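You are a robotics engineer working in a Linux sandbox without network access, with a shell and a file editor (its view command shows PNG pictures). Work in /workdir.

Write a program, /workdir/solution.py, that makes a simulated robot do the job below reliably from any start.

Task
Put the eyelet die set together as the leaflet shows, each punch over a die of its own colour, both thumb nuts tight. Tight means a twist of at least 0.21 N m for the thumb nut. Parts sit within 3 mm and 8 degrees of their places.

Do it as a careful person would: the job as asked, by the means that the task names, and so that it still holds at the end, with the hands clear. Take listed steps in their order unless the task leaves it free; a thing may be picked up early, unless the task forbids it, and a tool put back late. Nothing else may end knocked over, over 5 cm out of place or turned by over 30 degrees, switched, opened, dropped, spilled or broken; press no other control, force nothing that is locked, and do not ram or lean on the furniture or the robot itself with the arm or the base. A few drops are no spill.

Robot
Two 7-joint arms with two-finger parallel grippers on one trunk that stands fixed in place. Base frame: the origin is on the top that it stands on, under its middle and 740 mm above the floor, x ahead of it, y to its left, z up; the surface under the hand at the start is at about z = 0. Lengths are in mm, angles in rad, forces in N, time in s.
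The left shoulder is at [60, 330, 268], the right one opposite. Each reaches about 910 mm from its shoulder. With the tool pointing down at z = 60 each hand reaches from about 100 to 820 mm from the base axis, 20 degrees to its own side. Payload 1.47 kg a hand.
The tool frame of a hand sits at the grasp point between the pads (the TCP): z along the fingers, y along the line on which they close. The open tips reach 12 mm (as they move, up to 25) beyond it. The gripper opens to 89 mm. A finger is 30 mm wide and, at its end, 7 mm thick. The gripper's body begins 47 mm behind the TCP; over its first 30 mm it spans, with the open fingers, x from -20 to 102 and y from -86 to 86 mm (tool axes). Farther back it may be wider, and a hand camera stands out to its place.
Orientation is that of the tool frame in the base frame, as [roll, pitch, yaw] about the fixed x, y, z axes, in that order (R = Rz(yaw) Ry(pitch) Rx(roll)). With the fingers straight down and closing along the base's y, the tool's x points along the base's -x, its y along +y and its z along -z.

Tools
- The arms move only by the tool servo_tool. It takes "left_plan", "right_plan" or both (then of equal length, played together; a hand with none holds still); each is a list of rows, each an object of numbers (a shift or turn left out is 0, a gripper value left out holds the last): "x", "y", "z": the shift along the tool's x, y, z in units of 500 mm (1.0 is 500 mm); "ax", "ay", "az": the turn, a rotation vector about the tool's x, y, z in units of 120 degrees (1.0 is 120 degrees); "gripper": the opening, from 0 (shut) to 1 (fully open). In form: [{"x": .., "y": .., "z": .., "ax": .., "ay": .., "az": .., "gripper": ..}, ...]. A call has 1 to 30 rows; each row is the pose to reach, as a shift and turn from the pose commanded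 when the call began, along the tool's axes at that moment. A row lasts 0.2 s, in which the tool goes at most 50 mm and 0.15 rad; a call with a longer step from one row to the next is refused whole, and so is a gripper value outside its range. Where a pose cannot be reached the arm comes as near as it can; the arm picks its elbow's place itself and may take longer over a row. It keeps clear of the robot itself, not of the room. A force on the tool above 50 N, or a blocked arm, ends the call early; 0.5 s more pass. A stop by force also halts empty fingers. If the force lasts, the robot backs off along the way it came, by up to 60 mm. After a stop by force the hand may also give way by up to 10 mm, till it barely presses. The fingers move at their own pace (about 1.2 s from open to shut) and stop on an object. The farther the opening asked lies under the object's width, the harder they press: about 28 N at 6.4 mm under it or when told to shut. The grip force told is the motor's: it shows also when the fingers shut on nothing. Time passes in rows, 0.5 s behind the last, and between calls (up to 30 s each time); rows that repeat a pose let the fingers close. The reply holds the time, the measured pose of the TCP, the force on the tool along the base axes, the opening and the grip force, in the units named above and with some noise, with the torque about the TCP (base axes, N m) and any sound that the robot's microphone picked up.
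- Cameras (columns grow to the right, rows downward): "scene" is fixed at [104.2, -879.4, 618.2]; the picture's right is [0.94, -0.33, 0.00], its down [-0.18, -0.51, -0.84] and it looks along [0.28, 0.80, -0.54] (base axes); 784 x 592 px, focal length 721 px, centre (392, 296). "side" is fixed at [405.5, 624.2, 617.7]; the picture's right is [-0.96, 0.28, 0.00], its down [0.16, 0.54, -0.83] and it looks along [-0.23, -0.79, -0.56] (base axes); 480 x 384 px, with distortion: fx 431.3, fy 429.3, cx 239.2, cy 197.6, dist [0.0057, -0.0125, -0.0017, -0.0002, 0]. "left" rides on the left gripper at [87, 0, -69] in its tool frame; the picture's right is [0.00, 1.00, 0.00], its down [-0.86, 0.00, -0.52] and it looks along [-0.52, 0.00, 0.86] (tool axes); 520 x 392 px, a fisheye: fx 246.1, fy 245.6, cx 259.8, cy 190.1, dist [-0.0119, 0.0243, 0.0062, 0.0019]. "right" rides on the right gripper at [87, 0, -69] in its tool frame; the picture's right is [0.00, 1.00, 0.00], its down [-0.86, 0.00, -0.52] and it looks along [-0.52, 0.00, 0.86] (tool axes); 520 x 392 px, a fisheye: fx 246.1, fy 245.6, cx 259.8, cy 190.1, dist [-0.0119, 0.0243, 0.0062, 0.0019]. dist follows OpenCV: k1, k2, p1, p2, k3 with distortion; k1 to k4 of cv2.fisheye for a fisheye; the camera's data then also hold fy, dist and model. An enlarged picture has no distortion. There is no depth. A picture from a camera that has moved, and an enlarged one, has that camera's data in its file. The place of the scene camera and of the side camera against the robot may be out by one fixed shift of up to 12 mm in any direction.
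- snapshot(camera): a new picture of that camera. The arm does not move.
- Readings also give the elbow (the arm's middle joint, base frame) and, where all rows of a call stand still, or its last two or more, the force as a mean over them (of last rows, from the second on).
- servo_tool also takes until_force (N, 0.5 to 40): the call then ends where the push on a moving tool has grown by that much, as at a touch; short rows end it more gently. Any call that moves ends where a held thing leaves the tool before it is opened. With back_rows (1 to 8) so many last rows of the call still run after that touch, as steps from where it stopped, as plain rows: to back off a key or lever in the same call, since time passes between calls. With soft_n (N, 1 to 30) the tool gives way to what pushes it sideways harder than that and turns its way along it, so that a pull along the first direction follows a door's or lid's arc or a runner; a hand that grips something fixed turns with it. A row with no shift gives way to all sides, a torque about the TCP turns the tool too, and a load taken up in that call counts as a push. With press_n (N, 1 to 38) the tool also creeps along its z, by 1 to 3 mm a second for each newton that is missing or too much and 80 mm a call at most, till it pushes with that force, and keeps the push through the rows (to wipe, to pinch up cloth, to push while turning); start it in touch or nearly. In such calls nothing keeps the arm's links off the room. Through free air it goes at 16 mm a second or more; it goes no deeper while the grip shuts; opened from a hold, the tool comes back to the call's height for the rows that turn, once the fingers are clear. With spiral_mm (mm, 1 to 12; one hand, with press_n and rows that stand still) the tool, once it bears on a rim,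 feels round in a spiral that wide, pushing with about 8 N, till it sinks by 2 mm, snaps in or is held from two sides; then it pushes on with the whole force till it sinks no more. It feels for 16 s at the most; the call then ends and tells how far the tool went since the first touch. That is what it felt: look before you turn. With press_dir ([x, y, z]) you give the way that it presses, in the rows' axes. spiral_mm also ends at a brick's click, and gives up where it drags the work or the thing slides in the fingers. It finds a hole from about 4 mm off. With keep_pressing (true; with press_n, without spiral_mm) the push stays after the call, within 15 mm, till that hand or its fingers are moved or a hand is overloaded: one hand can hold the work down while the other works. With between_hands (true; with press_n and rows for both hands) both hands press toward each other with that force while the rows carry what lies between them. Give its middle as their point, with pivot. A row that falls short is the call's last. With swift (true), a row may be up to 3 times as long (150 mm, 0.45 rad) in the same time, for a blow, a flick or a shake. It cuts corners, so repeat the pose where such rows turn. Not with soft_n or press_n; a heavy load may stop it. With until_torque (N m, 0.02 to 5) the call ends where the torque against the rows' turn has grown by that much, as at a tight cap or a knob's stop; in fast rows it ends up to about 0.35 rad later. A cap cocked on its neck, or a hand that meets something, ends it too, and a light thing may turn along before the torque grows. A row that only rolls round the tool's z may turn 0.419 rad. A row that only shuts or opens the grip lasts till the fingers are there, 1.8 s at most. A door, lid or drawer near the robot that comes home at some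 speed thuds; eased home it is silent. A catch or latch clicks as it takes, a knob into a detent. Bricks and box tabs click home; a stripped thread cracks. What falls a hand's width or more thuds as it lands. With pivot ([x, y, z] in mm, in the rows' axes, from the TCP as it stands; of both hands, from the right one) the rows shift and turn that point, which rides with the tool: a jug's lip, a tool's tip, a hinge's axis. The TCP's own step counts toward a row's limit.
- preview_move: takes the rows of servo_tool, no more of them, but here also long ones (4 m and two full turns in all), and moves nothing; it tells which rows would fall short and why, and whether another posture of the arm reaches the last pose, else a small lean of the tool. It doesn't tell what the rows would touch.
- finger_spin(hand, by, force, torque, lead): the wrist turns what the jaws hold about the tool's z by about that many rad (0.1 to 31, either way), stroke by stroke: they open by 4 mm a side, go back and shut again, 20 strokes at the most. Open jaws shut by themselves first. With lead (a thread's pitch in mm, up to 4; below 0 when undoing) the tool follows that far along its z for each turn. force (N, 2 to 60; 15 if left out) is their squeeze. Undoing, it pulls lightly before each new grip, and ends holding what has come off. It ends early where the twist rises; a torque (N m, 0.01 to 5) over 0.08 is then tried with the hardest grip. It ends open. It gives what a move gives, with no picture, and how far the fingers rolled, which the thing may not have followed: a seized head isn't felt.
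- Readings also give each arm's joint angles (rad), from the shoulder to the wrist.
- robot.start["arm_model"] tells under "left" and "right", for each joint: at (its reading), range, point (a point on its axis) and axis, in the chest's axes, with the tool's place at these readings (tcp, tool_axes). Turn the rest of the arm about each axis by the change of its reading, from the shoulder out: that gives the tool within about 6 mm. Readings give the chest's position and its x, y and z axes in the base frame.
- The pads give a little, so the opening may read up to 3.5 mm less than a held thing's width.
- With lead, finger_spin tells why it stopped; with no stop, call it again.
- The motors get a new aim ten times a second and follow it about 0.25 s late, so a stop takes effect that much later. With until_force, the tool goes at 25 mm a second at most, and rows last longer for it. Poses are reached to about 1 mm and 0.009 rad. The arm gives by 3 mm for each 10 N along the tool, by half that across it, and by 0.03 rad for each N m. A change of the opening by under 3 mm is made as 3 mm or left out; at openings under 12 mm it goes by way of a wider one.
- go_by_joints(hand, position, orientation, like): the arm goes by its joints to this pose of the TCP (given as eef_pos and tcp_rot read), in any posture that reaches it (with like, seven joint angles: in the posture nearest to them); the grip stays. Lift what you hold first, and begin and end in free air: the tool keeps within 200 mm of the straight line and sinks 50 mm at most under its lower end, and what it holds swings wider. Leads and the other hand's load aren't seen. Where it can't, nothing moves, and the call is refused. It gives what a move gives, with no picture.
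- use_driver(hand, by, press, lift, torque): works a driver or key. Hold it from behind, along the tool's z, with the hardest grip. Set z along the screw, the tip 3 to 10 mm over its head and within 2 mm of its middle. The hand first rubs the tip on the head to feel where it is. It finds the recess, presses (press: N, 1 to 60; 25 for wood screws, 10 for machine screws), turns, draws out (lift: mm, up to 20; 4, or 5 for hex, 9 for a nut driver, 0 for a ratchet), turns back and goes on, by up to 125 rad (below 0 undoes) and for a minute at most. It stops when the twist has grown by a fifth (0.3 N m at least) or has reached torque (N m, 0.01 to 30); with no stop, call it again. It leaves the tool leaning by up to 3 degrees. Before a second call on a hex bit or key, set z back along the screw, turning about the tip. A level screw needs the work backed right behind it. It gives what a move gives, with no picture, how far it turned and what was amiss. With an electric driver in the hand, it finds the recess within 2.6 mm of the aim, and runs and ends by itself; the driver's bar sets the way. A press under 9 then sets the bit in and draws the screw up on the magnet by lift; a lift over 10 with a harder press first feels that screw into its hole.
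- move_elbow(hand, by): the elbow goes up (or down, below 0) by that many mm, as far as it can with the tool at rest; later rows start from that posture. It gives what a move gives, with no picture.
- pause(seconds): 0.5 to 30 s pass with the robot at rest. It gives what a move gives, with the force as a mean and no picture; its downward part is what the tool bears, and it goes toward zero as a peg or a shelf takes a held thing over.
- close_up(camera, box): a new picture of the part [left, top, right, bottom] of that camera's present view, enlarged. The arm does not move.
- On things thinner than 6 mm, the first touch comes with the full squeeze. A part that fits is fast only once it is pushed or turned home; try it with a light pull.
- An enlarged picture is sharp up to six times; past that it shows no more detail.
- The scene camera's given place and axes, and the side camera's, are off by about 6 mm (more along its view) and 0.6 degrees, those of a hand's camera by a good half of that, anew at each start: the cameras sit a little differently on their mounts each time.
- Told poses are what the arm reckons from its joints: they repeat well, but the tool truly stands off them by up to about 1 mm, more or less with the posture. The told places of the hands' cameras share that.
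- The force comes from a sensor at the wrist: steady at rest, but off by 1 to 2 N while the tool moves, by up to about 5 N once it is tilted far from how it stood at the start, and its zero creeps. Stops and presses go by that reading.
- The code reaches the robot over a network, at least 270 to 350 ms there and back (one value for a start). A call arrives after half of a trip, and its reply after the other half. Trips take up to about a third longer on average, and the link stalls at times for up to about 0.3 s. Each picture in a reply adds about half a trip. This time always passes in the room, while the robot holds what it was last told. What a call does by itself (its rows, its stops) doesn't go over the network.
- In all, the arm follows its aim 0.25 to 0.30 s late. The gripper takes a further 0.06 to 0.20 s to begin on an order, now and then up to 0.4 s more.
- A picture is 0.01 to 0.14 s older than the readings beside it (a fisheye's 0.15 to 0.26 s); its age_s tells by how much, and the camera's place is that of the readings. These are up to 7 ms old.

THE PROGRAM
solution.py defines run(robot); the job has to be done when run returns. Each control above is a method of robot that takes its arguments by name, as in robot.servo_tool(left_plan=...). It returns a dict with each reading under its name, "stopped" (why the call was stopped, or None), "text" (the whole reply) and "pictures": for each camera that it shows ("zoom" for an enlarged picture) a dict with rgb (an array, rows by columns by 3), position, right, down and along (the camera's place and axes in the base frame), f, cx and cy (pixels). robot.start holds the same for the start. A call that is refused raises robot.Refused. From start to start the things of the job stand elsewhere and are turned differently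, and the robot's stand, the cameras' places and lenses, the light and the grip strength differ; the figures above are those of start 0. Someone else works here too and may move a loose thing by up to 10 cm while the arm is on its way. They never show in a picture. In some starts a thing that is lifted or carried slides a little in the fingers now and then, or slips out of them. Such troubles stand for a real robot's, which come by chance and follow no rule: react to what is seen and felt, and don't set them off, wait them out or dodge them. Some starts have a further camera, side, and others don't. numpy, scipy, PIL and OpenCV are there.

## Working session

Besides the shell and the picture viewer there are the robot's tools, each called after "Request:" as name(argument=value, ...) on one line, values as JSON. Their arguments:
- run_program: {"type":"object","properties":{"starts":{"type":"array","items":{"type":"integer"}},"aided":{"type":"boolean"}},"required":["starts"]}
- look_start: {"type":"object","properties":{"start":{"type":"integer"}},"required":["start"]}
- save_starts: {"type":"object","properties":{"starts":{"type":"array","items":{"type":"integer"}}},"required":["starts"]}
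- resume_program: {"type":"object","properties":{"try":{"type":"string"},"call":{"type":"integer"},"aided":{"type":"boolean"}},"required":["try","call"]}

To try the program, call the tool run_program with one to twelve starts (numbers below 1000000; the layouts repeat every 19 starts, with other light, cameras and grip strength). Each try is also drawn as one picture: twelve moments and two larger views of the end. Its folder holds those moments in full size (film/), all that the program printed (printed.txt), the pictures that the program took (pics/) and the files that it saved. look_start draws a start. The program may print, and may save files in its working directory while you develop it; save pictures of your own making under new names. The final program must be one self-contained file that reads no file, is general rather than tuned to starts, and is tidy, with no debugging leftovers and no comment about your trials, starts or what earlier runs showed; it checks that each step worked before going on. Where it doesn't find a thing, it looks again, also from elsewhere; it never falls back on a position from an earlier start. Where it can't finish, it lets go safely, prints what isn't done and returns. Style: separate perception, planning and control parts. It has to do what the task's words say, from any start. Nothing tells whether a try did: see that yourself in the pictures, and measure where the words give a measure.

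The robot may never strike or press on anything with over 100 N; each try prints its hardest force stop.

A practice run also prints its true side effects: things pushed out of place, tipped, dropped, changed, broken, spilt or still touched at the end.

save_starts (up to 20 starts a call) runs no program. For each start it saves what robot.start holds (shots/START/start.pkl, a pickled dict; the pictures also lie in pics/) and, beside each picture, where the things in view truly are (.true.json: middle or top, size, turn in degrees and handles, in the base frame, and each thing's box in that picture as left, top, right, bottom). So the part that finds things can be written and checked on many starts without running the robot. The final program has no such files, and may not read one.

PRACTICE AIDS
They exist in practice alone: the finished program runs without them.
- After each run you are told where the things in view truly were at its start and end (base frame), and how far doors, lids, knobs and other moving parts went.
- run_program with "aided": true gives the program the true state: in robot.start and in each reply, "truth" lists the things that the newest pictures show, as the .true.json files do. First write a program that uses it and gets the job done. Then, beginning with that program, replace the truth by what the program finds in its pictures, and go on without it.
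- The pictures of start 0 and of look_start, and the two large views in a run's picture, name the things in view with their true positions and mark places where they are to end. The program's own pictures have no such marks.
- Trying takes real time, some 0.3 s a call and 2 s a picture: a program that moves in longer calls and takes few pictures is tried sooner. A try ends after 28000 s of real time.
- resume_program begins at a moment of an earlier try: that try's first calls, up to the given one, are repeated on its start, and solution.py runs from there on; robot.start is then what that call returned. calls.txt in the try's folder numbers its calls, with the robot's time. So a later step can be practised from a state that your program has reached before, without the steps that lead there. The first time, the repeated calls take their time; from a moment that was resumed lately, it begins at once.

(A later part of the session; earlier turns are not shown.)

```bash
cd /workdir && cat src/50_arm.py src/41_routes.py src/40_kinematics.py
```

```text
# ======================================================================================
# Control
# ======================================================================================

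class Setback(Exception):
    """A step did not go as planned; the job takes a new look and tries again."""


class OutOfReach(Setback):
    """The arm has not got to where it was to go, but it has met nothing."""


def thinned(start, tools, step, step_angle):
    """The indices of as few of the finely spaced poses as keep each step within the limits."""
    kept, last = [], start
    for index, following in enumerate(tools[1:]):
        if differ(last, following, step, step_angle):
            kept.append(index)
            last = tools[index]
    return kept + [len(tools) - 1]


class Arm:
    """One arm with its gripper and its camera."""

    STEP, STEP_ANGLE, ROWS = 45.0, 0.14, 30
    SHIFT_UNIT, TURN_UNIT, GAP_UNIT = 500.0, 2 * np.pi / 3, 88.7
    TOUCH = 6.0

    def __init__(self, robot, side):
        self.robot, self.side = robot, side
        self.kinematics, self.camera = Kinematics(robot.start, side), Camera()
        outward = np.sign(self.kinematics.shoulder[1])
        self.park = frame_along(-Z, [1, outward, 0], (270, 750 * outward, 310))
        self.grip, self.troubles = None, []
        self.read(robot.start)

    @property
    def body(self):
        return self.grip.body if self.grip else hand_body(min(round(self.gap), FULL_GAP))

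    @property
    def holds(self):
        return self.grip is not None and abs(self.gap - self.grip.width) < 3.5

    def read(self, reply):
        def value(name):
            return np.array(reply[f"{self.side}_{name}"], float)

        rotation = Rotation.from_euler("xyz", value("tcp_rot")).as_matrix()
        self.pose, self.joints = pose(rotation, value("eef_pos")), value("joint angles")
        self.force, self.moment = value("ft_force"), value("moment")
        self.gap = float(value("finger_gap"))
        return reply["stopped"]

    def send(self, rows, gap=None, **options):
        """One call of the servo.  Returns whether a guard among the options ended it."""
        if gap is not None:
            rows[0]["gripper"] = min(gap / self.GAP_UNIT, 1.0)
        stopped = self.read(self.robot.servo_tool(**{f"{self.side}_plan": rows}, **options))
        if stopped and not (options and "asked" in stopped):
            raise Setback(stopped)
        return bool(stopped)

    def play(self, tools, **options):
        """One row for each pose.  Returns whether a guard ended the motion."""
        for first in range(0, len(tools), self.ROWS):
            changes = inverse(self.pose) @ np.stack(tools[first:first + self.ROWS])
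            twists = np.hstack([changes[:, :3, 3] / self.SHIFT_UNIT,
                                rotation_vector(changes) / self.TURN_UNIT])
            rows = [dict(zip(("x", "y", "z", "ax", "ay", "az"), row)) for row in twists.tolist()]
            if self.send(rows, **options):
                return True
            self.arrive(tools[first + len(rows) - 1])
        return False

    def arrive(self, goal):
        """Wait for an arm that lags behind."""
        for _ in range(3):
            if differ(self.pose, goal, 2, 0.015):
                self.send([{"x": 0.0}])
        if differ(self.pose, goal, 6, 0.05):
            self.troubles.append(goal)
            raise OutOfReach("the arm fell short")

    def move(self, *targets, step=STEP, **options):
        """Go in straight lines through the targets."""
        return self.play([tool for start, end in zip((self.pose,) + targets, targets)
                          for tool in between(start, end, step, self.STEP_ANGLE)], **options)

    def feel(self, target, step=5.0):
        """Go slowly toward the target; returns whether the hand met something on the way."""
        return self.move(target, step=step, until_force=self.TOUCH)

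    def screw(self, angle, step, **options):
        """Follow a thread along the fingers' axis; returns whether a guard ended the turn."""
        angles = np.linspace(0, angle, int(abs(angle) / step) + 2)[1:].tolist()
        return self.send([{"az": a / self.TURN_UNIT, "z": a * THREAD_LEAD / self.SHIFT_UNIT}
                          for a in angles], **options)

    def set_gap(self, gap):
        self.send([{"x": 0.0}], gap=gap)

    def follow(self, route):
        """Go along a planned route; an empty hand with much room makes large turns by joints."""
        turning = np.abs(route.postures[-1] - self.joints)[[2, 6]] > (0.4, 1.2)
        if turning.any() and not self.grip and route.clearance > 50 and len(route.postures) == 1:
            if self.swing(route.tools[-1], route.postures[-1]):
                self.move(route.tools[-1])
                return
        tools = route.tools
        while len(tools):
            stops = thinned(self.pose, tools, self.STEP - 5, self.STEP_ANGLE - 0.01)[:self.ROWS - 4]
            self.move(*tools[stops])
            tools = tools[stops[-1] + 1:]

    def swing(self, tool, posture):
        """Go to the pose by the joints; returns whether the robot would."""
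        angles = Rotation.from_matrix(tool[:3, :3]).as_euler("xyz")
        try:
            stopped = self.read(self.robot.go_by_joints(
                hand=self.side, position=tool[:3, 3].tolist(), orientation=angles.tolist(),
                like=posture.tolist()))
        except self.robot.Refused:
            return False
        if stopped:
            raise Setback(stopped)
        return True

    def view(self, target, half_width):
        """An enlarged picture of the space around the target."""
        lens = self.robot.start["pictures"][self.side]
        sight = apply(inverse(self.pose @ CAMERA), target)
        angle = np.arctan2(norm(sight[:2]), sight[2])
        middle = np.array([lens["cx"], lens["cy"]]) + lens["f"] * angle * unit(sight[:2])
        half = lens["f"] * min(np.arctan2(half_width, norm(sight)), np.clip(0.9 - angle, 0.3, 0.65))
        middle = np.clip(middle, half, np.array(lens["rgb"].shape[1::-1]) - half)
        reply = self.robot.close_up(camera=self.side, box=[*(middle - half), *(middle + half)])
        return View(reply["pictures"]["zoom"], self.pose, self.camera, norm(sight))
class Body:
    """Spheres that move as one, bundled so that far bundles can be skipped."""

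    def __init__(self, spheres):
        self.spheres = spheres
        labels = np.unique(np.round(spheres[:, :3] / 50), axis=0, return_inverse=True)[1].ravel()
        groups = [spheres[labels == label] for label in range(labels.max() + 1)]
        self.bundles = np.stack([np.resize(group[first:first + 12], (12, 4))
                                 for group in groups for first in range(0, len(group), 12)])
        self.centres = self.bundles[..., :3].mean(1)
        spread = norm(self.bundles[..., :3] - self.centres[:, None])
        self.extents = (spread + self.bundles[..., 3]).max(1)

    def clearance(self, frames, solids, enough):
        """The free distance to the solids in each of the frames, counted up to what is enough."""
        centres = apply(frames, self.centres)
        least = np.full(len(frames), float(enough))
        for solid in solids:
            near = solid.distance(centres) - self.extents < least[:, None]
            frame, bundle = np.nonzero(near & (least[:, None] > 0))
            if len(frame):
                spheres = self.bundles[bundle]
                gaps = solid.distance(apply(frames[frame], spheres[..., :3])) - spheres[..., 3]
                np.minimum.at(least, frame, gaps.min(1))
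        return least

    def lifted(self, frame, height=TRAVEL_HEIGHT):
        """The frame raised until the lowest point is at the height."""
        lowest = np.min(apply(frame, self.spheres[:, :3])[:, 2] - self.spheres[:, 3])
        return shift(z=max(0.0, height - lowest)) @ frame


@functools.lru_cache(maxsize=None)
def hand_body(gap):
    return Body(hand_spheres(gap))


def between(start, end, step, step_angle):
    """Poses on the straight way from start to end, without the start."""
    change = inverse(start) @ end
    twist = np.r_[change[:3, 3], rotation_vector(change)]
    count = int(max(norm(twist[:3]) / step, norm(twist[3:]) / step_angle)) + 1
    return [start @ from_twist(twist * (index + 1) / count) for index in range(count)]


def forearm_clearance(arm, joints, solids):
    """The joints' limits keep the forearm off the arm's own base, so that is left out."""
    solids = [solid for solid in solids + arm.kinematics.other_arm
              if norm(solid.frame[:2, 3] - arm.kinematics.shoulder[:2]) > 10]
    _, points, _ = arm.kinematics.chain(joints)
    spheres = np.concatenate([np.linspace(points[:, 3], points[:, 4], 6, axis=1)[:, 1:],
                              points[:, 6:] + 0.5 * (points[:, 4:5] - points[:, 6:])], 1)
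    return np.min([solid.distance(spheres).min(1) for solid in solids], 0) - 50


def effort(joints, other):
    """About how many seconds it takes to go from one posture to another."""
    return norm((joints - other) * [2.0, 1.5, 0.0, 1.5, 1.0, 1.0, 1.0])


def postures(arm, tools, solids):
    """Joint angles for the tool poses, and a cost for each, counted like seconds.

    The cost is infinite out of reach.  It is high where the arm is folded up, stretched out,
    rolled to its end or hemmed in, and near poses that have led to trouble.
    """
    if not len(tools):
        return np.zeros((0, 7)), np.zeros(0)
    joints, reached = arm.kinematics.solve(tools)
    folded = np.maximum(-0.9 - joints[:, 1], 0) + ramp(joints[:, 3], 2.9, 3.15) ** 2
    stretched = np.maximum(1.0 - joints[:, 3], 0)
    costs = 10 * (folded + stretched) + 5 * np.maximum(np.abs(joints[:, 6]) - 2.2, 0)
    for troubled in arm.troubles:
        costs += 12 * ~differ(troubled, tools, 25, 0.35)
    room = hand_body(40).clearance(tools, arm.kinematics.other_arm, 60)
    reached &= (room > 0) & (forearm_clearance(arm, joints, solids) > 8)
    return joints, np.where(reached, costs + 12 * ramp(room, 60, 0), np.inf)


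@dataclass
class Route:
    postures: np.ndarray
    tools: np.ndarray
    clearance: float


def detours(start, goal, body):
    """Lists of stops between two poses: none, higher up, and by the middle of the bench."""
    yield []
    for height in (170, 240):
        yield [body.lifted(start, height), body.lifted(goal, height)]
    for x, facing in itertools.product((330, 260, 400), (goal, start)):
        hub = frame_along(-Z, facing[:3, 0], (x, 0.25 * (start[1, 3] + goal[1, 3]), 270))
        yield [hub]
        yield [body.lifted(start, 200), hub, body.lifted(goal, 200)]
        yield [shift(x=80) @ start, hub, shift(x=80) @ goal]


def plan_route(arm, goal, body, solids, margin=12.0):
    """A clear way through joint space to the goal, high above the loose parts, or None."""
    def clearances(tools):
        return np.array([body.clearance(tools, group, 60).min() for group in groups])

    groups = solids, arm.kinematics.other_arm, [HEADROOM]
    least = np.minimum(margin, clearances(np.stack([arm.pose, goal])) - 2)
    for stops in detours(arm.pose, goal, body):
        joints, reached = arm.kinematics.solve(np.stack(stops + [goal]))
        corners = np.vstack([arm.joints, joints[reached]])
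        if not reached[-1]:
            return None
        steps = np.vstack([np.linspace(a, b, int(np.abs(b - a).max() / 0.03) + 2)[1:]
                           for a, b in zip(corners, corners[1:])])
        tools = arm.kinematics.chain(steps)[0]
        free = clearances(tools)
        if (free > least).all() and forearm_clearance(arm, steps, solids).min() > -5:
            tools[-1] = goal
            return Route(corners[1:], tools, free.min())
    return None


def camera_poses(target, distance, tilts):
    """Tool poses that show the target above the fingers, and the directions they look from."""
    sights = np.vstack([direction(tilt, circle_angles(8 if tilt else 1)) for tilt in tilts])
    sights = np.repeat(sights, 16, axis=0)
    rolls = direction(np.pi / 2, np.resize(circle_angles(16), len(sights)))
    eyes = frame_along(-sights, rolls, target + distance * sights)
    return eyes @ inverse(shift(*CAMERA[:3, 3]) @ turn(Y, -0.245)), sights


def out_of_sight(target, tools, solids):
    """For each tool pose: whether something stands between its camera and the target."""
    screens = [solid for solid in solids if not solid.floor and solid.distance(target) > 12]
    return hidden(screens, target, (tools @ CAMERA)[:, :3, 3], 8.0)


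def plan_looks(arm, target, distance, count, solids, body, varied=False):
    """Tool poses for pictures of the target from well separated directions, in a handy order.

    Varied pictures also differ in the turn of the hand.
    """
    tools, sights = camera_poses(target, distance, (0.0, 0.24, 0.48, 0.7))
    usable = body.clearance(tools, solids + [HEADROOM], 25) > 18
    usable &= ~out_of_sight(target, tools, solids)
    tools, sights = tools[usable], sights[usable]
    joints, costs = postures(arm, tools, solids)
    slant = np.arccos(sights[:, 2])
    costs += 6 * slant if count == 1 else 8 * np.maximum(slant - 0.5, 0)
    chosen, posture = [], arm.joints
    while len(chosen) < count and np.isfinite(costs).any():
        best = np.argmin(costs + effort(joints, posture))
        chosen.append(tools[best])
        posture = joints[best]
        costs[sights @ sights[best] > np.cos(0.44)] = np.inf
        if varied:
            costs[np.abs(joints[:, 6] - posture[6]) < 0.9] = np.inf
    return chosen
# ======================================================================================
# Planning
# ======================================================================================

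class Kinematics:
    """One arm's chain.  Its third joint is kept at zero, which holds the elbow up."""

    WRIST_LENGTH = 247.0
    LIMIT_MARGIN = np.array([0.1, 0.1, 0.1, 0.01, 0.1, 0.1, 0.1])

    def __init__(self, start, side):
        model = start["arm_model"][side]
        chest = pose(np.transpose(start["chest axes"]), start["chest position"])
        self.rest, self.limits = np.array(model["at"]), np.array(model["range"])
        self.points = apply(chest, model["point"])
        self.axes = unit(rotate(chest, model["axis"]))
        self.tool = chest @ pose(np.transpose(model["tool_axes"]), model["tcp"])
        self.shoulder = self.points[0]
        self.other_arm = [cylinder(radius, z, *self.shoulder[:2] * [1, -1])
                          for radius, z in ((98, (0, 160)), (133, (160, 620)))]

    def chain(self, joints):
        """The tool's poses and the joints' points and axes for rows of joint angles."""
        frames, points, axes = pose(position=np.zeros((len(joints), 3))), [], []
        for point, axis, angles in zip(self.points, self.axes, (joints - self.rest).T):
            points.append(frames[:, :3, :3] @ point + frames[:, :3, 3])
            axes.append(frames[:, :3, :3] @ axis)
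            frames = frames @ shift(*point) @ turn(axis, angles) @ shift(*-point)
        return frames @ self.tool, np.stack(points, 1), np.stack(axes, 1)

    def solve(self, targets):
        """Joint angles for a stack of tool poses, and whether each pose is well within reach."""
        wrist = targets[:, :3, 3] - self.WRIST_LENGTH * targets[:, :3, 2] - self.shoulder
        joints = np.tile([0.0, -0.2, 0.0, 2.1, 0.0, 1.2, 0.0], (len(targets), 1))
        joints[:, 0] = np.arctan2(wrist[:, 1], wrist[:, 0]) * self.axes[0, 2]
        tools, _, axes = self.chain(joints)
        roll = (inverse(tools) @ targets)[:, :2, :2]
        angle = np.arctan2(roll[:, 1, 0] - roll[:, 0, 1], roll[:, 0, 0] + roll[:, 1, 1])
        joints[:, 6] = angle * dot(axes[:, 6], tools[:, :3, 2])
        for _ in range(16):
            tools, points, axes = self.chain(joints)
            error = np.hstack([(targets - tools)[:, :3, 3] / 300,
                               rotation_vector(targets @ inverse(tools))])
            if np.abs(error).max() < 1e-4:
                break
            levers = np.cross(axes, tools[:, None, :3, 3] - points) / 300
            jacobian = np.concatenate([levers, axes], 2)
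            jacobian[:, 2] = 0
            gram = np.swapaxes(jacobian, 1, 2) @ jacobian + 1e-3 * np.eye(6)
            step = (jacobian @ np.linalg.solve(gram, error[..., None]))[..., 0]
            joints += step / np.maximum(1, np.abs(step).max(1, keepdims=True) / 0.5)
        joints[:, 6] = (joints[:, 6] + np.pi) % (2 * np.pi) - np.pi
        low, high = self.limits[:, 0] + self.LIMIT_MARGIN, self.limits[:, 1] - self.LIMIT_MARGIN
        inside = ((joints > low) & (joints < high)).all(1) & (np.abs(joints[:, 0]) < 2.2)
        regular = (joints[:, 3] > 0.6) & (np.abs(joints[:, 4]) < 1.7) & (joints[:, 5] > 0.25)
        return joints, (norm(error) < 2e-3) & inside & regular
```

```bash
cd /workdir && cat src/51_skills.py src/60_job.py
```

```text
class Worker:
    """The robot at the bench, with one arm at work and the other parked."""

    NUDGES = ((1.2, 0), (-1.2, 0), (0, 1), (0, -1), (2.4, 0), (-2.4, 0), (3.6, 0), (-3.6, 0))
    SNUG, TWISTS = 0.12, (0.29, 0.29, 0.28, 0.27, 0.26, 0.25, 0.24, 0.23)

    def __init__(self, robot):
        self.arms = [Arm(robot, side) for side in ("right", "left")]
        self.arm, self.bench = self.arms[0], Bench()
        self.way_back, self.disturbed = [], []

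    # Getting about

    def go(self, goal):
        route = plan_route(self.arm, goal, self.arm.body, self.bench.obstacles())
        if route is None:
            self.arm.troubles.append(goal)
            raise OutOfReach("there is no clear way for the arm")
        self.arm.follow(route)

    def park(self, arm):
        if norm(arm.pose[:3, 3] - arm.park[:3, 3]) > 20:
            self.arm = arm
            self.go(arm.park)

    def use(self, arm):
        for other in self.arms:
            if other is not arm:
                self.park(other)
        self.arm = arm

    def descend(self, way):
        """Feel along a way, from its end at travel height down to its first pose."""
        for above, below in zip(way[:0:-1], way[-2::-1]):
            self.way_back.insert(0, above)
            if self.arm.feel(below):
                self.arm.troubles.append(way[0])
                self.disturbed.append(way[0][:3, 3])
                raise Setback("the hand met something on its way down")

    def withdraw(self):
        """Go back up to travel height the way the hand came, gently at first."""
        arm = self.arm
        way, self.way_back = self.way_back[:-1], []
        if way:
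            arm.move(*way, step=10)
        top = arm.body.lifted(arm.pose)
        rise = top[2, 3] - arm.pose[2, 3]
        if rise > 5:
            heights = np.cumsum([3, 5, 7, 10, 15] + [20] * 10)
            with contextlib.suppress(OutOfReach):
                arm.play(list(shift(z=np.r_[heights[heights < rise], rise]) @ arm.pose))

    def recover(self):
        """Come back to an empty hand at travel height, and look over what has been disturbed."""
        arm = self.arm
        if arm.grip:
            arm.set_gap(0)
            if not arm.holds:
                self.disturbed.append(arm.pose[:3, 3])
                arm.grip = None
        self.withdraw()
        if arm.grip:
            self.put_down()
        while self.disturbed:
            self.look_around(self.disturbed.pop())

    # Looking

    def look(self, target, distance, half_width, count, varied=False):
        """Views of the target from up to so many directions."""
        arm, views = self.arm, []
        solids = self.bench.obstacles()
        for tool in plan_looks(arm, target, distance, count, solids, arm.body, varied):
            with contextlib.suppress(OutOfReach):
                self.go(tool)
                views.append(arm.view(target, half_width))
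        return views

    def look_closely(self, target, half_width, count):
        views = self.look(target, max(240, 2.3 * half_width), half_width, count)
        if len(views) < 2:
            raise Setback("the place cannot be seen well")
        return views

    def sweep(self, targets, count=1):
        """Wide views of all the targets on the table that the arm can get a look at."""
        return [view for x, y in targets for view in self.look(np.r_[x, y, 0.0], 380, 165, count)]

    def look_around(self, point):
        """Find anew what lies within a hand's length of the point."""
        point = np.r_[np.clip(point[0], 130, 520), point[1], 10]
        views = self.sweep(point[:2] + 60 * np.array([[1, 1], [1, -1], [-1, -1], [-1, 1]]))
        if views:
            self.bench.update(views, point, 170, 1.0)

    def step_aside(self):
        """Move a wide plate in the hand out of the camera's sight of what is below it."""
        arm, solids = self.arm, self.bench.obstacles()
        tools = arm.pose @ shift(y=[-80, 80, -60, 60])
        costs = postures(arm, tools, solids)[1] + [0, 0, 3, 3]
        costs[arm.body.clearance(tools, solids, 3) < 3] = np.inf
        if np.isinf(costs.min()):
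            arm.troubles.append(arm.pose)
            raise Setback("there is no room to look past the plate")
        arm.move(tools[costs.argmin()])

    def sight_die_set(self, seat):
        """The die set as the camera shows it from where the hand is."""
        arm, bench, here = self.arm, self.bench, self.arm.pose
        if arm.grip and arm.grip.shape in (HOLDER, STRIKER):
            self.step_aside()
        in_the_way = gripper_at(arm.pose, arm.gap)
        if arm.grip:
            in_the_way += Thing(arm.grip.shape, arm.pose @ arm.grip.held).solids
        view = arm.view(apply(bench.shoe, np.multiply(seat.place, [0.5, 0.5, 1])), 115)
        found = fit_die_set(bench.die_set, [view], [solid.grown(2) for solid in in_the_way])
        if found.match < 0.42 or found.evidence < 30:
            self.disturbed.append(bench.die_set.centre)
            raise Setback("the die set is not where it was")
        if arm.pose is not here:
            arm.move(here)
        bench.shoe = levelled(found.pose)
        return found.pose

    def sight_held_part(self, just_gripped=False):
        """Measure how the part sits between the fingers; returns how well the picture matches."""
        arm, grip = self.arm, self.arm.grip
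        if not arm.holds:
            raise Setback(f"the {grip.shape.name} is not in the hand")
        part = Thing(grip.shape, arm.pose @ grip.held)
        view = arm.view(part.centre, grip.shape.reach + 16)
        around = near_solids(self.bench.obstacles(), part.centre, 120)
        found = fit_in_hand(part, view, around + gripper_at(arm.pose, grip.width), just_gripped)
        if found.match > 0.35 and found.evidence > 10:
            arm.grip = replace(grip, held=inverse(arm.pose) @ found.pose)
        return found.match

    def check_seat(self, seat):
        """Make sure that the part is down in its seat; one that is not counts as loose again."""
        bench = self.bench
        expected = Thing(seat.shape, bench.shoe @ seat.pose)
        views = self.look_closely(expected.centre, max(85, seat.shape.reach + 20), 2)
        die_set = fit_die_set(bench.die_set, views, expected.solids)
        part = fit_at_seat(die_set, seat, views)
        if part.match > 0.3 and off_seat(part, seat, die_set.pose) < 2.5:
            bench.shoe, bench.filled = levelled(die_set.pose), bench.filled + (seat,)
            return
        if is_convincing(part):
            bench.parts.append(part)
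        else:
            self.disturbed.append(expected.centre)
        raise Setback(f"the {seat.shape.name} is not down in its seat")

    # Handling

    def pick(self, part, transfer):
        arm, grip, visit = self.arm, transfer.grip, transfer.pick
        arm.set_gap(visit.gap)
        self.go(visit.hover)
        occluders = self.bench.obstacles(without=part) + gripper_at(arm.pose, arm.gap)
        seen = refine(part, [arm.view(part.centre, part.shape.reach + 30)], [1, 1, 0, 0, 0, 0],
                      occluders, COARSE_TO_FINE[2:-1])
        if seen.match < 0.2 and seen.evidence < -8:
            self.disturbed.append(part.centre)
            raise Setback(f"the {part.shape.name} has been moved")
        correction = (seen.centre - part.centre) * (seen.match > 0.4)
        self.descend([shift(*correction) @ tool for tool in visit.way])
        arm.set_gap(0)
        arm.grip, least_match = grip, 0.0 if part.shape.is_round else 0.45
        if arm.holds:
            self.bench.take(part)
        if not arm.holds or self.sight_held_part(just_gripped=True) < least_match:
            arm.troubles.append(visit.tool)
            self.disturbed.append(part.centre)
            self.let_go(visit.gap)
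            raise Setback(f"the fingers did not get a good hold of the {part.shape.name}")
        self.withdraw()

    def let_go(self, gap):
        self.arm.grip = None
        self.arm.set_gap(gap)
        self.withdraw()

    def put_down(self, rest=None):
        """Leave the held part on the table."""
        arm, shape = self.arm, self.arm.grip.shape
        self.sight_held_part()
        rest, visit = plan_lay_down(arm, rest, self.bench.obstacles())
        self.go(visit.hover)
        if not arm.feel(shift(z=12) @ visit.tool):
            arm.feel(visit.tool, step=2.5)
        self.bench.parts.append(Thing(shape, rest, match=1.0, evidence=500.0))
        self.let_go(visit.gap)

    def drag(self, part):
        """Draw a part that cannot be gripped into the open, with the finger tips on its top."""
        arm = self.arm
        plan = plan_drag(arm, part, self.bench.obstacles(without=part))
        if plan is None:
            raise Setback(f"the {part.shape.name} cannot be reached where it lies")
        tool, way = plan
        arm.set_gap(0)
        self.go(arm.body.lifted(tool))
        self.disturbed.append(part.centre)
        if arm.feel(shift(z=-4) @ tool, step=3):
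            arm.move(shift(z=-0.6 if part.shape.is_round else -2.5) @ arm.pose)
            arm.move(shift(*way) @ arm.pose, step=3, until_force=2 * arm.TOUCH)

    def hover_over(self, seat):
        """Hold the part high above its seat; returns the visit planned and the seat's pose."""
        arm, place = self.arm, None
        for _ in range(4):
            visit = plan_seating(arm, seat, self.bench, as_it_is=place is not None)
            if visit is None:
                break
            if place is not None and not differ(arm.pose, visit.hover, 20, 0.2):
                return visit, place
            self.go(visit.hover)
            self.sight_held_part()
            place = self.sight_die_set(seat) @ seat.pose
        raise Setback(f"held like this, the {seat.shape.name} cannot go to its seat")

    def insert(self, seat, place, drop):
        """Lower the part into its seat, feeling for the opening if it meets the rim."""
        arm, offset, nudges = self.arm, np.zeros(3), list(self.NUDGES)
        upright, height = arm.pose, seat.depth + 4
        sideways = frame_along(Z, np.cross(arm.pose[:3, 1], Z))
        for _ in range(len(nudges) + 3):
            arm.move(tool_over(shift(*offset) @ place, height, upright, arm.grip), step=3)
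            free = arm.force
            if not arm.feel(tool_over(shift(*offset) @ place, drop, upright, arm.grip), step=2.5):
                return
            reached = (inverse(place) @ arm.pose @ arm.grip.held)[2, 3]
            if reached < max(*seat.drops, 0) + 2:
                return
            push, height = arm.force - free, reached + 3
            if norm(push[:2]) > max(1.5, 0.3 * abs(push[2])):
                offset = offset + 0.6 * unit(push * [1, 1, 0])
            elif nudges:
                offset = rotate(sideways, [*nudges.pop(0), 0])
            arm.move(shift(z=3) @ arm.pose, step=3)
        raise Setback(f"the {seat.shape.name} does not go in")

    def set_in(self, seat):
        """Take the held part to its seat and leave it there."""
        arm = self.arm
        visit, place = self.hover_over(seat)
        arm.move(tool_over(place, (inverse(place) @ arm.pose @ arm.grip.held)[2, 3], arm.pose,
                           arm.grip), step=10)
        if arm.feel(tool_over(place, seat.depth + 8, arm.pose, arm.grip)):
            raise Setback("the hand met something above the seat")
        self.sight_held_part()
        place = self.sight_die_set(seat) @ seat.pose
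        self.insert(seat, place, visit.drop)
        if seat.shape is NUT:
            self.start_thread(place)
        self.let_go(visit.gap)

    def start_thread(self, place):
        """Give the nut that bears on its stud a first turn, about its own axis."""
        arm = self.arm
        _, angle = plan_stroke(arm, arm.grip, place, self.bench.obstacles())
        angles = np.arange(0.12, angle + 0.06, 0.12)
        places = arm.pose @ arm.grip.held @ turn(Z, -angles)
        places = shift(z=-THREAD_LEAD * angles) @ places
        arm.play(list(places @ inverse(arm.grip.held)), until_torque=self.SNUG)

    # Turning the nuts

    def reach_for_nut(self, seat):
        """Bring the better placed hand over the nut.

        Returns its pose for turning the nut, and the angle by which it can turn from there.
        """
        down = shift(*seat.place[:2], COLLAR_TOP)
        strokes = {arm: plan_stroke(arm, TURNING_GRIP, self.bench.shoe @ down,
                                    self.bench.obstacles()) for arm in self.arms}
        arm = max(strokes, key=lambda arm: min(strokes[arm][1], 2.0) + 0.1 * (arm is self.arm))
        start, stroke = strokes[arm]
        if stroke < 1:
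            raise Setback("there is no room to turn the nut")
        self.use(arm)
        arm.set_gap(TURNING_GAP)
        self.go(arm.body.lifted(start @ inverse(TURNING_GRIP.held), TRAVEL_HEIGHT + 10))
        tool = tool_over(self.sight_die_set(seat) @ down, 0.0, arm.pose, TURNING_GRIP)
        arm.move(shift(z=arm.pose[2, 3] - tool[2, 3]) @ tool)
        return tool, stroke

    def feel_height(self, gap, expected):
        """Lower the finger tips onto a surface; returns how far above the expected level it is."""
        arm, above = self.arm, self.arm.pose
        level = expected + tip_reach(gap)
        arm.set_gap(gap)
        touched = arm.feel(shift(z=level - 5 - above[2, 3]) @ above, step=2)
        height = arm.pose[2, 3] - level
        arm.move(above, step=10)
        arm.set_gap(TURNING_GAP)
        if not touched:
            raise Setback("the fingers felt nothing below them")
        return height

    @contextlib.contextmanager
    def holding_nut(self):
        """Grip the nut for one stroke, and turn the open hand back after it."""
        arm, start, wrist = self.arm, self.arm.pose, self.arm.joints[6]
        try:
            arm.set_gap(0)
            if abs(arm.gap - NUT.grip_width) > 3:
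                raise Setback("the fingers did not close on the nut")
            yield
        finally:
            arm.set_gap(TURNING_GAP)
        arm.screw(-abs(arm.joints[6] - wrist), 0.4)
        arm.move(start)

    def run_nut(self, seat, clearance):
        """Run the nut down until it is only so far above its collar, or comes snug."""
        tool, stroke = self.reach_for_nut(seat)
        plate = self.feel_height(NUT.grip_width + 6.5, COLLAR_TOP - COLLAR.height)
        if abs(plate) > 5:
            raise Setback("the fingers did not get past the nut")
        for _ in range(3):
            nut = self.feel_height(13.0, COLLAR_TOP + NUT.height)
            angle = (nut - plate - clearance) / THREAD_LEAD
            if angle < 2.5:
                return True
            self.descend([tool, self.arm.pose])
            count = int(angle / stroke) + 1
            for _ in range(count):
                with self.holding_nut():
                    if self.arm.screw(angle / count, 0.3, until_torque=self.SNUG):
                        return True
            self.arm.move(self.way_back.pop(), step=10)
        raise Setback("the nut does not go down")

    def tighten(self, seat):
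        """Turn the nut on in small steps until the wrist has shown thrice that it is tight."""
        tool, _ = self.reach_for_nut(seat)
        arm, proofs = self.arm, 0
        self.descend([tool, arm.pose])
        for twist in self.TWISTS:
            untwisted = arm.moment[2]
            with self.holding_nut():
                for _ in range(18):
                    arm.screw(0.055, 0.3)
                    proofs += arm.moment[2] - untwisted > twist
                    if proofs == 3:
                        return True
        raise Setback("the nut does not come tight")
# ======================================================================================
# The job
# ======================================================================================

class Job:
    """The leaflet's steps in their order, each tried again after a setback."""

    ATTEMPTS, SURVEYS, ARM_CHANGE = 10, 5, 6.0
    SURVEY_ROWS, SURVEY_COLUMNS = (490, 300, 110), {"left": (410, 280, 150),
                                                    "right": (20, -110, -240, -370, -500)}

    def __init__(self, robot):
        self.worker = Worker(robot)
        self.bench, self.surveys, self.tight = self.worker.bench, 0, set()

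    def persist(self, action, *arguments):
        """Repeat an action until it reports that it is done."""
        for _ in range(self.ATTEMPTS):
            try:
                self.worker.recover()
                if action(*arguments):
                    return True
            except (Setback, self.worker.arm.robot.Refused) as setback:
                print(f"Trying again: {setback}")
        return False

    def survey(self):
        """Look over the whole bench with both hands; later surveys add views from elsewhere."""
        worker, bench, views = self.worker, self.bench, []
        if self.surveys == self.SURVEYS:
            return False
        self.surveys += 1
        for arm in worker.arms[::-1]:
            worker.use(arm)
            targets = [(x, y) for row, x in enumerate(self.SURVEY_ROWS)
                       for y in self.SURVEY_COLUMNS[arm.side][::(-1) ** row]]
            own = worker.sweep(targets, 1 if self.surveys == 1 else 2)
            arm.camera.balance(own)
            views += own
        if not bench.find_die_set(views, bench.AREA):
            raise Setback("the die shoe is not to be seen")
        for arm in worker.arms:
            if not any(self.calibrate(arm) for _ in range(3)):
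                raise Setback(f"the {arm.side} camera could not be calibrated")
        bench.take_stock(views)
        return True

    def calibrate(self, arm):
        """Find out, once, how the arm's camera sits on its mount; returns whether it is known."""
        if not arm.camera.is_calibrated:
            self.worker.use(arm)
            views = self.worker.look(self.bench.shoe[:3, 3] + 30 * Z, 300, 122, 5, varied=True)
            found = calibrate(arm.camera, self.bench.die_set, views) if len(views) > 2 else None
            if found and found.match > 0.45:
                arm.camera.is_calibrated, self.bench.shoe = True, found.pose
        return arm.camera.is_calibrated

    def choose(self, parts, seat, arms):
        """The part, the arm and the move that get the seat filled best, or None."""
        for stops in range(3):
            options = [(part, arm, plan_move(arm, self.worker.arms, part, seat, self.bench, stops))
                       for part in parts for arm in arms]
            costs = [move.cost + self.ARM_CHANGE * (arm is not self.worker.arm) if move else np.inf
                     for _, arm, move in options]
            if min(costs) < np.inf:
                return options[np.argmin(costs)]
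        return None

    def fill(self, seat):
        """Bring a part one move nearer to the seat; returns whether it is in."""
        worker, bench = self.worker, self.bench
        parts = bench.candidates(seat)
        if not parts:
            self.survey()
            return False
        nearest = min(worker.arms, key=lambda arm: norm(arm.kinematics.shoulder - parts[0].centre))
        expected, arm, _ = self.choose(parts, seat, worker.arms) or (parts[0], nearest, None)
        worker.use(arm)
        views = worker.look_closely(expected.centre, max(85, seat.shape.reach + 25), 3)
        part = bench.inspect(expected, views)
        if part is None:
            if is_convincing(expected):
                worker.disturbed.append(expected.centre)
            raise Setback(f"there is no {seat.shape.name} where one was expected")
        if off_seat(part, seat, bench.shoe) < 2:
            bench.take(part)
            bench.filled += (seat,)
            return True
        choice = self.choose([part], seat, [arm])
        if choice is None:
            worker.drag(part)
            return False
        move = choice[-1]
        worker.pick(part, move)
        if move.rest is not None:
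            worker.put_down(move.rest)
            return False
        worker.set_in(seat)
        worker.check_seat(seat)
        return True

    def fasten(self):
        """Bring the nuts down evenly, so that the plate does not tip, and tighten them by turns."""
        first, second = NUT_SEATS
        for seat, clearance in ((first, 1.0), (second, -1.5), (first, -1.5)):
            if not self.persist(self.worker.run_nut, seat, clearance):
                return
        for seat in (first, second, first):
            self.tight.discard(seat)
            if self.persist(self.worker.tighten, seat):
                self.tight.add(seat)

    def work(self):
        if not self.persist(self.survey):
            return
        for step in STEPS:
            for seat in step * 2:
                if seat not in self.bench.filled:
                    self.persist(self.fill, seat)
            if any(seat not in self.bench.filled for seat in step):
                return
        self.fasten()

    def leave(self):
        for arm in self.worker.arms:
            self.worker.park(arm)
        return True

    def report(self):
        for seat in SEATS:
            if seat not in self.bench.filled:
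                print(f"Not done: the {seat.shape.name} at {seat.place[0]} mm is not in place.")
            elif seat.shape is NUT and seat not in self.tight:
                print(f"Not done: the thumb nut at {seat.place[0]} mm is not tight.")
        if len(self.tight) == len(NUT_SEATS):
            print("The die set is together and both nuts are tight.")


def run(robot):
    job = Job(robot)
    try:
        job.work()
    finally:
        job.worker.disturbed.clear()
        job.persist(job.leave)
        job.report()
```

```bash
cd /workdir && cat src/30_view.py src/31_fit.py src/32_search.py
```

```text
# ======================================================================================
# Perception
# ======================================================================================

def ramp(values, zero, one):
    return np.clip((values - zero) / (one - zero), 0, 1)


def sample(image, pixels):
    pixels = np.asarray(pixels, np.float32)
    flat = pixels.reshape(-1, pixels.shape[-2], 2)
    values = cv2.remap(image, flat, None, cv2.INTER_LINEAR)
    return values.reshape(pixels.shape[:-1] + image.shape[2:])


def gradients(image, blur):
    smooth = cv2.GaussianBlur(np.sqrt(np.float32(image) + 8) * 24, (0, 0), blur)
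    return cv2.Scharr(smooth, -1, 1, 0) / 32, cv2.Scharr(smooth, -1, 0, 1) / 32


def band(values, low, high, soft):
    return ramp(values, low - soft, low) * ramp(values, high + soft, high)


COLOURS = {
    "gold": lambda h, s, v: np.max([band(h, 35, 65, 5) * ramp(s, 0.5, 0.62),
                                    band(h, 47, 72, 5) * ramp(s, 0.08, 0.2),
                                    0.5 * ramp(v, 1.3, 1.45)], 0),
    "red": lambda h, s, v: band(h, -8, 10, 6) * ramp(s, 0.2, 0.38),
    "green": lambda h, s, v: band(h, 118, 136, 10) * ramp(s, 0.15, 0.27),
    "blue": lambda h, s, v: band(h, 212, 228, 10) * ramp(s, 0.2, 0.33),
    "slate": lambda h, s, v: band(h, 182, 210, 14) * band(s, 0.085, 0.25, 0.05),
    "wood": lambda h, s, v: band(h, 26, 38, 7) * band(s, 0.26, 0.5, 0.1),
    "paper": lambda h, s, v: ramp(s, 0.22, 0.14) * ramp(v, 1.0, 1.25),
    "white": lambda h, s, v: ramp(s, 0.22, 0.12) * ramp(v, 0.7, 1.15),
    "black": lambda h, s, v: ramp(s, 0.22, 0.12) * ramp(v, 1.0, 0.72),
    "silver": lambda h, s, v: 0.6 * ramp(s, 0.26, 0.14),
}


@dataclass
class Camera:
    """What is learnt of a hand's camera: how it sits on its mount and how it shows the table."""

    mount: np.ndarray = field(default_factory=lambda: np.eye(4))
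    grey: np.ndarray = None
    is_calibrated: bool = False

    def balance(self, views):
        pixels = np.vstack([view.image[::8, ::8].reshape(-1, 3) for view in views]) + 1.0
        self.grey = np.ones(3)
        for tolerance in (0.2, 0.08):
            ratios = pixels / self.grey
            neutral = np.ptp(ratios, axis=1) < tolerance * ratios.max(1)
            self.grey = np.median(pixels[neutral], axis=0)


class View:
    """An enlarged picture of a hand's camera, and the pose of the tool when it was taken."""

    def __init__(self, picture, tool, camera, distance):
        self.tool, self.lens = tool, camera
        self.focal, self.centre = picture["f"], np.array([picture["cx"], picture["cy"]]) - 0.5
        self.image = np.asarray(picture["rgb"], np.uint8)
        self.size = np.array(self.image.shape[1::-1])
        self.scale = self.focal / distance

    @property
    def camera(self):
        return self.tool @ CAMERA @ self.lens.mount

    @property
    def eye(self):
        return self.camera[:3, 3]

    def pixels(self, points):
        return self.project(apply(inverse(self.camera), points))

    def on_level(self, pixels, z):
        """Where the rays of the pixels meet the level z."""
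        rays = np.c_[(pixels - self.centre) / self.focal, np.ones(len(pixels))]
        rays = rotate(self.camera, rays)
        return self.eye + rays * (z - self.eye[2]) / np.minimum(rays[:, 2:], -0.05)

    def tones(self):
        smooth = cv2.GaussianBlur(np.float32(self.image), (0, 0), max(0.8, 0.5 * self.scale))
        tones = cv2.cvtColor(np.float32(smooth / self.lens.grey), cv2.COLOR_RGB2HSV)
        tones[..., 0] = (tones[..., 0] + 30) % 360 - 30
        return tones

    def colour_at(self, name, pixels):
        columns, rows = np.clip(np.round(pixels), 0, self.size - 1).astype(int).T
        return COLOURS[name](*self.tones[rows, columns].T)

    def project(self, local):
        """Pixels of points that are given in the camera's frame."""
        return local[..., :2] / np.maximum(local[..., 2:], 1.0) * self.focal + self.centre

    def shows(self, pixels, border=3):
        return ((pixels > border) & (pixels < self.size - 1 - border)).all(-1)

    def gradients(self):
        return gradients(self.image, 0.9)

    def noise(self):
        return float(np.percentile(norm(np.dstack(self.gradients)[::4, ::4]), 40))

    def nearest_edges(self, pixels, normals, reach):
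        """Along each normal: the way to the likeliest edge in pixels, and how clear it is."""
        steps = np.arange(-np.ceil(2 * reach) - 3, np.ceil(2 * reach) + 3.1, 0.5)
        places = pixels[:, None] + steps[:, None] * normals[:, None]
        dx, dy = (sample(gradient, places) for gradient in self.gradients)
        across = norm(dx * normals[:, None, :1] + dy * normals[:, None, 1:])
        aligned = (across / np.maximum(np.hypot(norm(dx), norm(dy)), 1e-6)) ** 6
        sharp = across - 0.7 * ndimage.minimum_filter1d(across, 13, axis=1)
        clear = (ramp(sharp, 1.2 * self.noise, 2 * self.noise + 4) * aligned)[:, 1:-1]
        left, here, right = across[:, :-2], across[:, 1:-1], across[:, 2:]
        clear *= (here >= left) & (here > right)
        offsets = steps[1:-1] + 0.25 * (left - right) / np.minimum(left - 2 * here + right, -1e-6)
        likely = clear * here ** 0.25 * np.exp(-0.5 * (offsets / reach) ** 2)
        best = np.arange(len(pixels)), likely.argmax(1)
        return np.clip(offsets[best], steps[0], steps[-1]), clear[best]
def crowding(places, pieces):
    """For each piece of edge in a picture, given in mm: how many of them run along there."""
    ways, headings = places[:, None] - places, unit(pieces)
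    along = dot(ways, headings)
    nearness = np.exp(-0.5 * (along ** 2 / 1.5 ** 2 + (dot(ways, ways) - along ** 2) / 0.8 ** 2))
    return np.maximum(1, (nearness * (headings @ headings.T) ** 4) @ norm(pieces) / 3.8)


def edge_errors(thing, view, occluders, reach, pivot):
    """How far the thing's edges lie from the picture's.

    Returns the errors in mm, their weights, the edges' seen lengths, and the errors' slopes
    against a twist of the thing about the pivot and against a twist of the camera.
    """
    to_camera = inverse(view.camera) @ thing.pose
    edges = thing.shape.outline(inverse(to_camera)[:3, 3])
    edges = edges[view.shows(view.project(apply(to_camera, edges[:, :3])))]
    edges = edges[~hidden(occluders, view.eye, apply(thing.pose, edges[:, :3]), -0.4)]
    if not len(edges):
        return np.zeros(0), np.zeros(0), np.zeros(0), np.zeros((0, 12))
    points = apply(to_camera, edges[:, :3])
    pixels, scale = view.project(points), view.focal / points[:, 2]
    pieces = view.project(points + rotate(to_camera, edges[:, 3:])) - pixels
    normals, lengths = unit(pieces[:, ::-1] * [-1, 1]), norm(pieces) / scale
    if thing.shape.is_round:
        lengths /= crowding(pixels / scale.mean(), pieces / scale.mean())
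    offsets, clear = view.nearest_edges(pixels, normals, max(0.8, reach * scale.mean()))
    slope = np.c_[normals, -dot(normals, points[:, :2]) / points[:, 2]]
    to_pivot = inverse(pivot) @ view.camera
    own = rotate(to_pivot, slope)
    slopes = [own, np.cross(apply(to_pivot, points), own), -slope, -np.cross(points, slope)]
    return offsets / scale, clear, lengths, np.hstack(slopes)


def colours_seen(thing, view, occluders):
    points = apply(thing.pose, thing.shape.core)
    pixels = view.pixels(points)
    seen = view.shows(pixels) & ~hidden(occluders, view.eye, points, -0.4)
    return view.colour_at(thing.shape.colour, pixels[seen])


def colour_weight(shape):
    """How many mm of edge one point of the right colour is worth."""
    return (50 if shape.is_round else 300) / len(shape.core)


def refine(thing, views, freedom, occluders, reaches, pivot=None, mount=None):
    """The thing moved onto the edges in the pictures, looking less far for them each time.

    The freedom is how far it may be expected to shift along and turn about the pivot's axes, by
    default the base's axes at its centre.  A camera mount that is handed in, and that the views
    share, is corrected along with it.
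    """
    thing = Thing(thing.shape, thing.pose)
    pivot = pose(position=thing.centre) if pivot is None else pivot
    spread = np.r_[freedom, np.repeat([4.0, 0.008], 3) * (mount is not None)]
    moved = np.zeros(12)
    for reach in reaches:
        measured = [edge_errors(thing, view, occluders, reach, pivot) for view in views]
        errors, clear, lengths, slopes = map(np.concatenate, zip(*measured))
        slopes *= spread
        trust, step = clear * np.minimum(lengths, 2) / (2 * reach) ** 2, np.zeros(12)
        for _ in range(3):
            weighted = slopes.T * trust / (1 + ((errors - slopes @ step) / reach) ** 2) ** 2
            step = np.linalg.solve(weighted @ slopes + np.eye(12), weighted @ errors - moved)
        moved += step
        thing.pose = pivot @ from_twist((step * spread)[:6]) @ inverse(pivot) @ thing.pose
        if mount is not None:
            mount[:] = mount @ from_twist((step * spread)[6:])
    found = clear * np.exp(-0.5 * ((errors - slopes @ step) / (0.1 + reaches[-1])) ** 2)
    thing.match = found @ lengths / max(lengths.sum(), 1e-6)
    tints = np.concatenate([colours_seen(thing, view, occluders) for view in views])
    thing.tint = tints.mean() if len(tints) else 0.0
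    thing.evidence = (found - 0.35) @ lengths + colour_weight(thing.shape) * (tints - 0.5).sum()
    return thing
class Clues:
    """A view boiled down for searching: one map for each edge direction and one for each colour.

    The maps, in per cent, are above zero where they speak for a thing and below zero where they
    speak against it.  Edges of known things, and all that the screens hide, say nothing.
    """

    SCALE, DIRECTIONS = 1.25, 8

    def __init__(self, view, slack, known=(), screens=()):
        self.view, self.zoom = view, min(1.0, self.SCALE / view.scale)
        size = tuple(np.round(view.size * self.zoom).astype(int))
        dx, dy = gradients(cv2.resize(view.image, size, interpolation=cv2.INTER_AREA), 0.8)
        doubled = dot(dx, dx) - dot(dy, dy) + 2j * dot(dx, dy)
        strength = np.sqrt(np.abs(doubled))
        noise = np.percentile(strength[::3, ::3], 40)
        crest = strength / np.maximum(cv2.dilate(strength, np.ones((3, 3))), 1e-6)
        sharp = strength - cv2.erode(strength, np.ones((7, 7)))
        explained = self.outlines(known, size)
        coarse = grid(*(np.linspace(0, length - 1, 96) for length in view.size))
        screened = hidden(screens, view.eye, view.on_level(coarse, 5), 3.0).reshape(96, 96).T
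        self.open = cv2.resize(screened.astype(np.float32), size) < 0.5
        edges = ramp(sharp, 1.5 * noise + 0.5, 2.5 * noise + 5) * crest ** 3 * self.open * ~explained
        edges = [np.float32(edges * (0.5 + 0.5 * np.cos(np.angle(doubled) - angle)) ** 5)
                 for angle in circle_angles(self.DIRECTIONS)]
        radius = 8 * view.scale * self.zoom
        density = np.sort([cv2.GaussianBlur(edge, (0, 0), radius) for edge in edges], 0)
        self.roundness = np.sqrt(np.maximum(density[:5].mean(0) * radius, 0))
        maps = [np.maximum(self.widened(edge, slack), 0.25 * explained) - 0.35 for edge in edges]
        tones = cv2.resize(view.tones, size, interpolation=cv2.INTER_NEAREST_EXACT)
        maps += [rule(*np.moveaxis(tones, -1, 0)) - 0.5 for rule in COLOURS.values()]
        self.maps = np.stack([np.pad(np.int8(100 * image * self.open), 1) for image in maps])

    def outlines(self, things, size):
        mask = np.zeros(size[::-1], np.uint8)
        for thing in things:
            edges = thing.shape.outline(apply(inverse(thing.pose), self.view.eye))
            ends = edges[:, None, :3] + edges[:, None, 3:] * [[-0.5], [0.5]]
            pixels = np.clip(self.view.pixels(apply(thing.pose, ends)) * self.zoom, -5000, 5000)
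            cv2.polylines(mask, np.round(pixels).astype(np.int32), False, 1, 3)
        return mask > 0

    @staticmethod
    def widened(edge, slack):
        result = grown = edge
        for step in range(1, slack + 2):
            grown = cv2.dilate(grown, cv2.getStructuringElement(step % 2, (3, 3)))
            result = np.maximum(result, grown * (1 - 0.6 * (step / (slack + 1)) ** 2))
        return result

    def read(self, channels, x, y, z):
        """The maps' values at points that are given in the camera's frame."""
        _, height, width = self.maps.shape
        factor = np.float32(self.view.focal * self.zoom) / np.maximum(z, 1)
        middle = ((self.view.centre + 0.5) * self.zoom + 1).astype(np.float32)
        columns = np.clip(x * factor + middle[0], 0, width - 1).astype(np.int32)
        rows = np.clip(y * factor + middle[1], 0, height - 1).astype(np.int32)
        return self.maps.ravel()[(channels * height + rows) * width + columns]

    def look_up(self, image, points):
        """An image of the maps' size read at points in the room; nan where they are not seen."""
        pixels = self.view.pixels(points)
        values = sample(np.where(self.open, image, np.nan).astype(np.float32), pixels * self.zoom)
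        return np.where(self.view.shows(pixels, 8), values, np.nan)

    def colour(self, name):
        return self.maps[self.DIRECTIONS + list(COLOURS).index(name), 1:-1, 1:-1] / 100 + 0.5


@functools.lru_cache(maxsize=None)
def templates(shape):
    """Evenly spread edges, and the length that each stands for, seen from 0, 5, 10 ... degrees."""
    count, results, weights = 44 if shape.is_round else 90, [], []
    for sight in direction(np.radians(np.arange(0, 181 if shape.is_round else 1, 5.0)), 0.0):
        edges = shape.outline(shape.middle + sight * (350 if shape.is_round else 5000))
        edges = edges[edges[:, 2] < 150]
        places, pieces = np.cross(edges[:, :3], sight), np.cross(edges[:, 3:], sight)
        lengths = np.cumsum(norm(pieces) / crowding(places, pieces))
        weights.append(lengths[-1] / count)
        results.append(edges[np.searchsorted(lengths, (np.arange(count) + 0.5) * weights[-1])])
    return np.array(results), np.array(weights)


def weigh_poses(shape, turns, origins, all_clues):
    """The evidence for the shape in each of the turns at each of that turn's origins."""
    table, lengths = templates(shape)
    core = shape.core[np.linspace(0, len(shape.core) - 1, 16).astype(int)]
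    core_weight = colour_weight(shape) * len(shape.core) / len(core)
    total = np.zeros(origins.shape[:2], np.float32)
    for clues in all_clues:
        view, to_camera = clues.view, inverse(clues.view.camera)
        places = apply(to_camera, origins).astype(np.float32)
        seen = np.flatnonzero(view.shows(view.project(places[0]), -0.6 * shape.reach))
        if not len(seen):
            continue
        places, frames, index = places[:, seen], turns, np.zeros(len(turns), int)
        if shape.is_round:
            sight = unit(view.eye - origins.mean((0, 1)))
            frames = frame_along(turns[:, :3, 2], sight)
            index = np.round(np.degrees(np.arccos(turns[:, :3, 2] @ sight)) / 5).astype(int)
        points, pieces = (rotate(to_camera @ frames, part) for part in np.split(table[index], 2, -1))
        near = places.mean(1, keepdims=True) + points
        along = view.project(near + pieces) - view.project(near)
        angles = np.arctan2(along[..., 0], -along[..., 1]) / np.pi
        channels = np.round(angles * clues.DIRECTIONS).astype(np.int32) % clues.DIRECTIONS
        colour = clues.DIRECTIONS + list(COLOURS).index(shape.colour)
        channels = np.pad(channels, ((0, 0), (0, len(core))), constant_values=colour)
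        points = np.hstack([points, rotate(to_camera @ frames, core)]).astype(np.float32)
        coordinates = (places[:, :, None, axis] + points[:, None, :, axis] for axis in range(3))
        values = clues.read(channels[:, None], *coordinates)
        total[:, seen] += (values[..., :-len(core)].sum(-1) * lengths[index, None]
                           + values[..., -len(core):].sum(-1) * core_weight)
    return total / 100


class Relief:
    """The heights of what a part may rest on, with the edges drawn back a little."""

    CORNER, SIZE = np.float32([-150, -900]), (1050, 1800)

    def __init__(self, things):
        heights = np.zeros(self.SIZE, np.float32)
        for thing in sorted(things, key=lambda thing: thing.centre[2]):
            hulls = [solid.corners() for solid in thing.solids]
            for corners in sorted(hulls, key=lambda hull: hull[:, 2].max()):
                outline = cv2.convexHull(self.cells(corners)[:, ::-1].copy())
                cv2.fillConvexPoly(heights, outline, float(corners[:, 2].max()))
            for x, y, radius, floor in thing.shape.holes:
                centre = self.cells(apply(thing.pose, [x, y, 0]))[::-1].tolist()
                cv2.circle(heights, centre, round(radius), floor, -1)
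        self.heights = cv2.erode(heights, np.ones((5, 5)))

    def cells(self, points):
        cells = (points[..., :2] - self.CORNER + 0.5).astype(np.int32)
        return np.clip(cells, 0, np.array(self.SIZE, np.int32) - 1)

    def under(self, points):
        cells = self.cells(points)
        return self.heights[cells[..., 0], cells[..., 1]]

    def drop(self, shape, turns, spots):
        """The part's origins when, in each turn, it is let down with its middle over each spot."""
        offsets = rotate(turns, shape.skin - shape.middle)[:, None]
        ground = self.under(np.float32(spots[:, None, :2]) + np.float32(offsets[..., :2]))
        heights = (ground - offsets[..., 2]).max(-1)
        middles = np.dstack([np.broadcast_to(spots[:, :2], heights.shape + (2,)), heights])
        return middles - rotate(turns, shape.middle[None])

    def settle(self, part):
        """The pose that the round part tips into from where it is."""
        axis = part.pose[:3, 2]
        tilts = np.radians(np.arange(181))
        turns = frame_along(direction(tilts, np.arctan2(axis[1], axis[0])), Z)
        origins = self.drop(part.shape, turns, part.centre[None])[:, 0]
        heights = (origins + rotate(turns, part.shape.middle[None])[:, 0])[:, 2]
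        lowest = heights == ndimage.minimum_filter1d(heights, 9)
        rests = np.flatnonzero(lowest | (np.sin(tilts) < 1e-6))
        best = rests[np.argmin(np.abs(tilts[rests] - np.arccos(np.clip(axis[2], -1, 1))))]
        return shift(*origins[best]) @ turns[best]


@functools.lru_cache(maxsize=None)
def all_turns(shape):
    """Every way a round part may point, more finely for the long ones."""
    step = np.radians(15 if shape.height > 40 else 20)
    last = 90 if shape.has_equal_ends else 180
    tilts = [tilt for tilt in (0, 20, 40, 60, 78, 90, 102, 120, 150, 180) if tilt <= last]
    axes = [direction(tilt, circle_angles(max(1, round(2 * np.pi * np.sin(tilt) / step))))
            for tilt in np.radians(tilts)]
    return frame_along(np.vstack(axes), Z)


def best_poses(scores, turns, origins, count, alike, apart):
    """The best scores and poses, each unlike the better ones in its turn or apart from them."""
    scores, poses = scores.copy(), []
    for _ in range(count):
        which, where = np.unravel_index(scores.argmax(), scores.shape)
        poses.append((scores.max(), shift(*origins[which, where]) @ turns[which]))
        near = norm(origins - origins[which, where]) < apart
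        scores[near & alike(turns, turns[which])[:, None]] = -np.inf
    return poses
```

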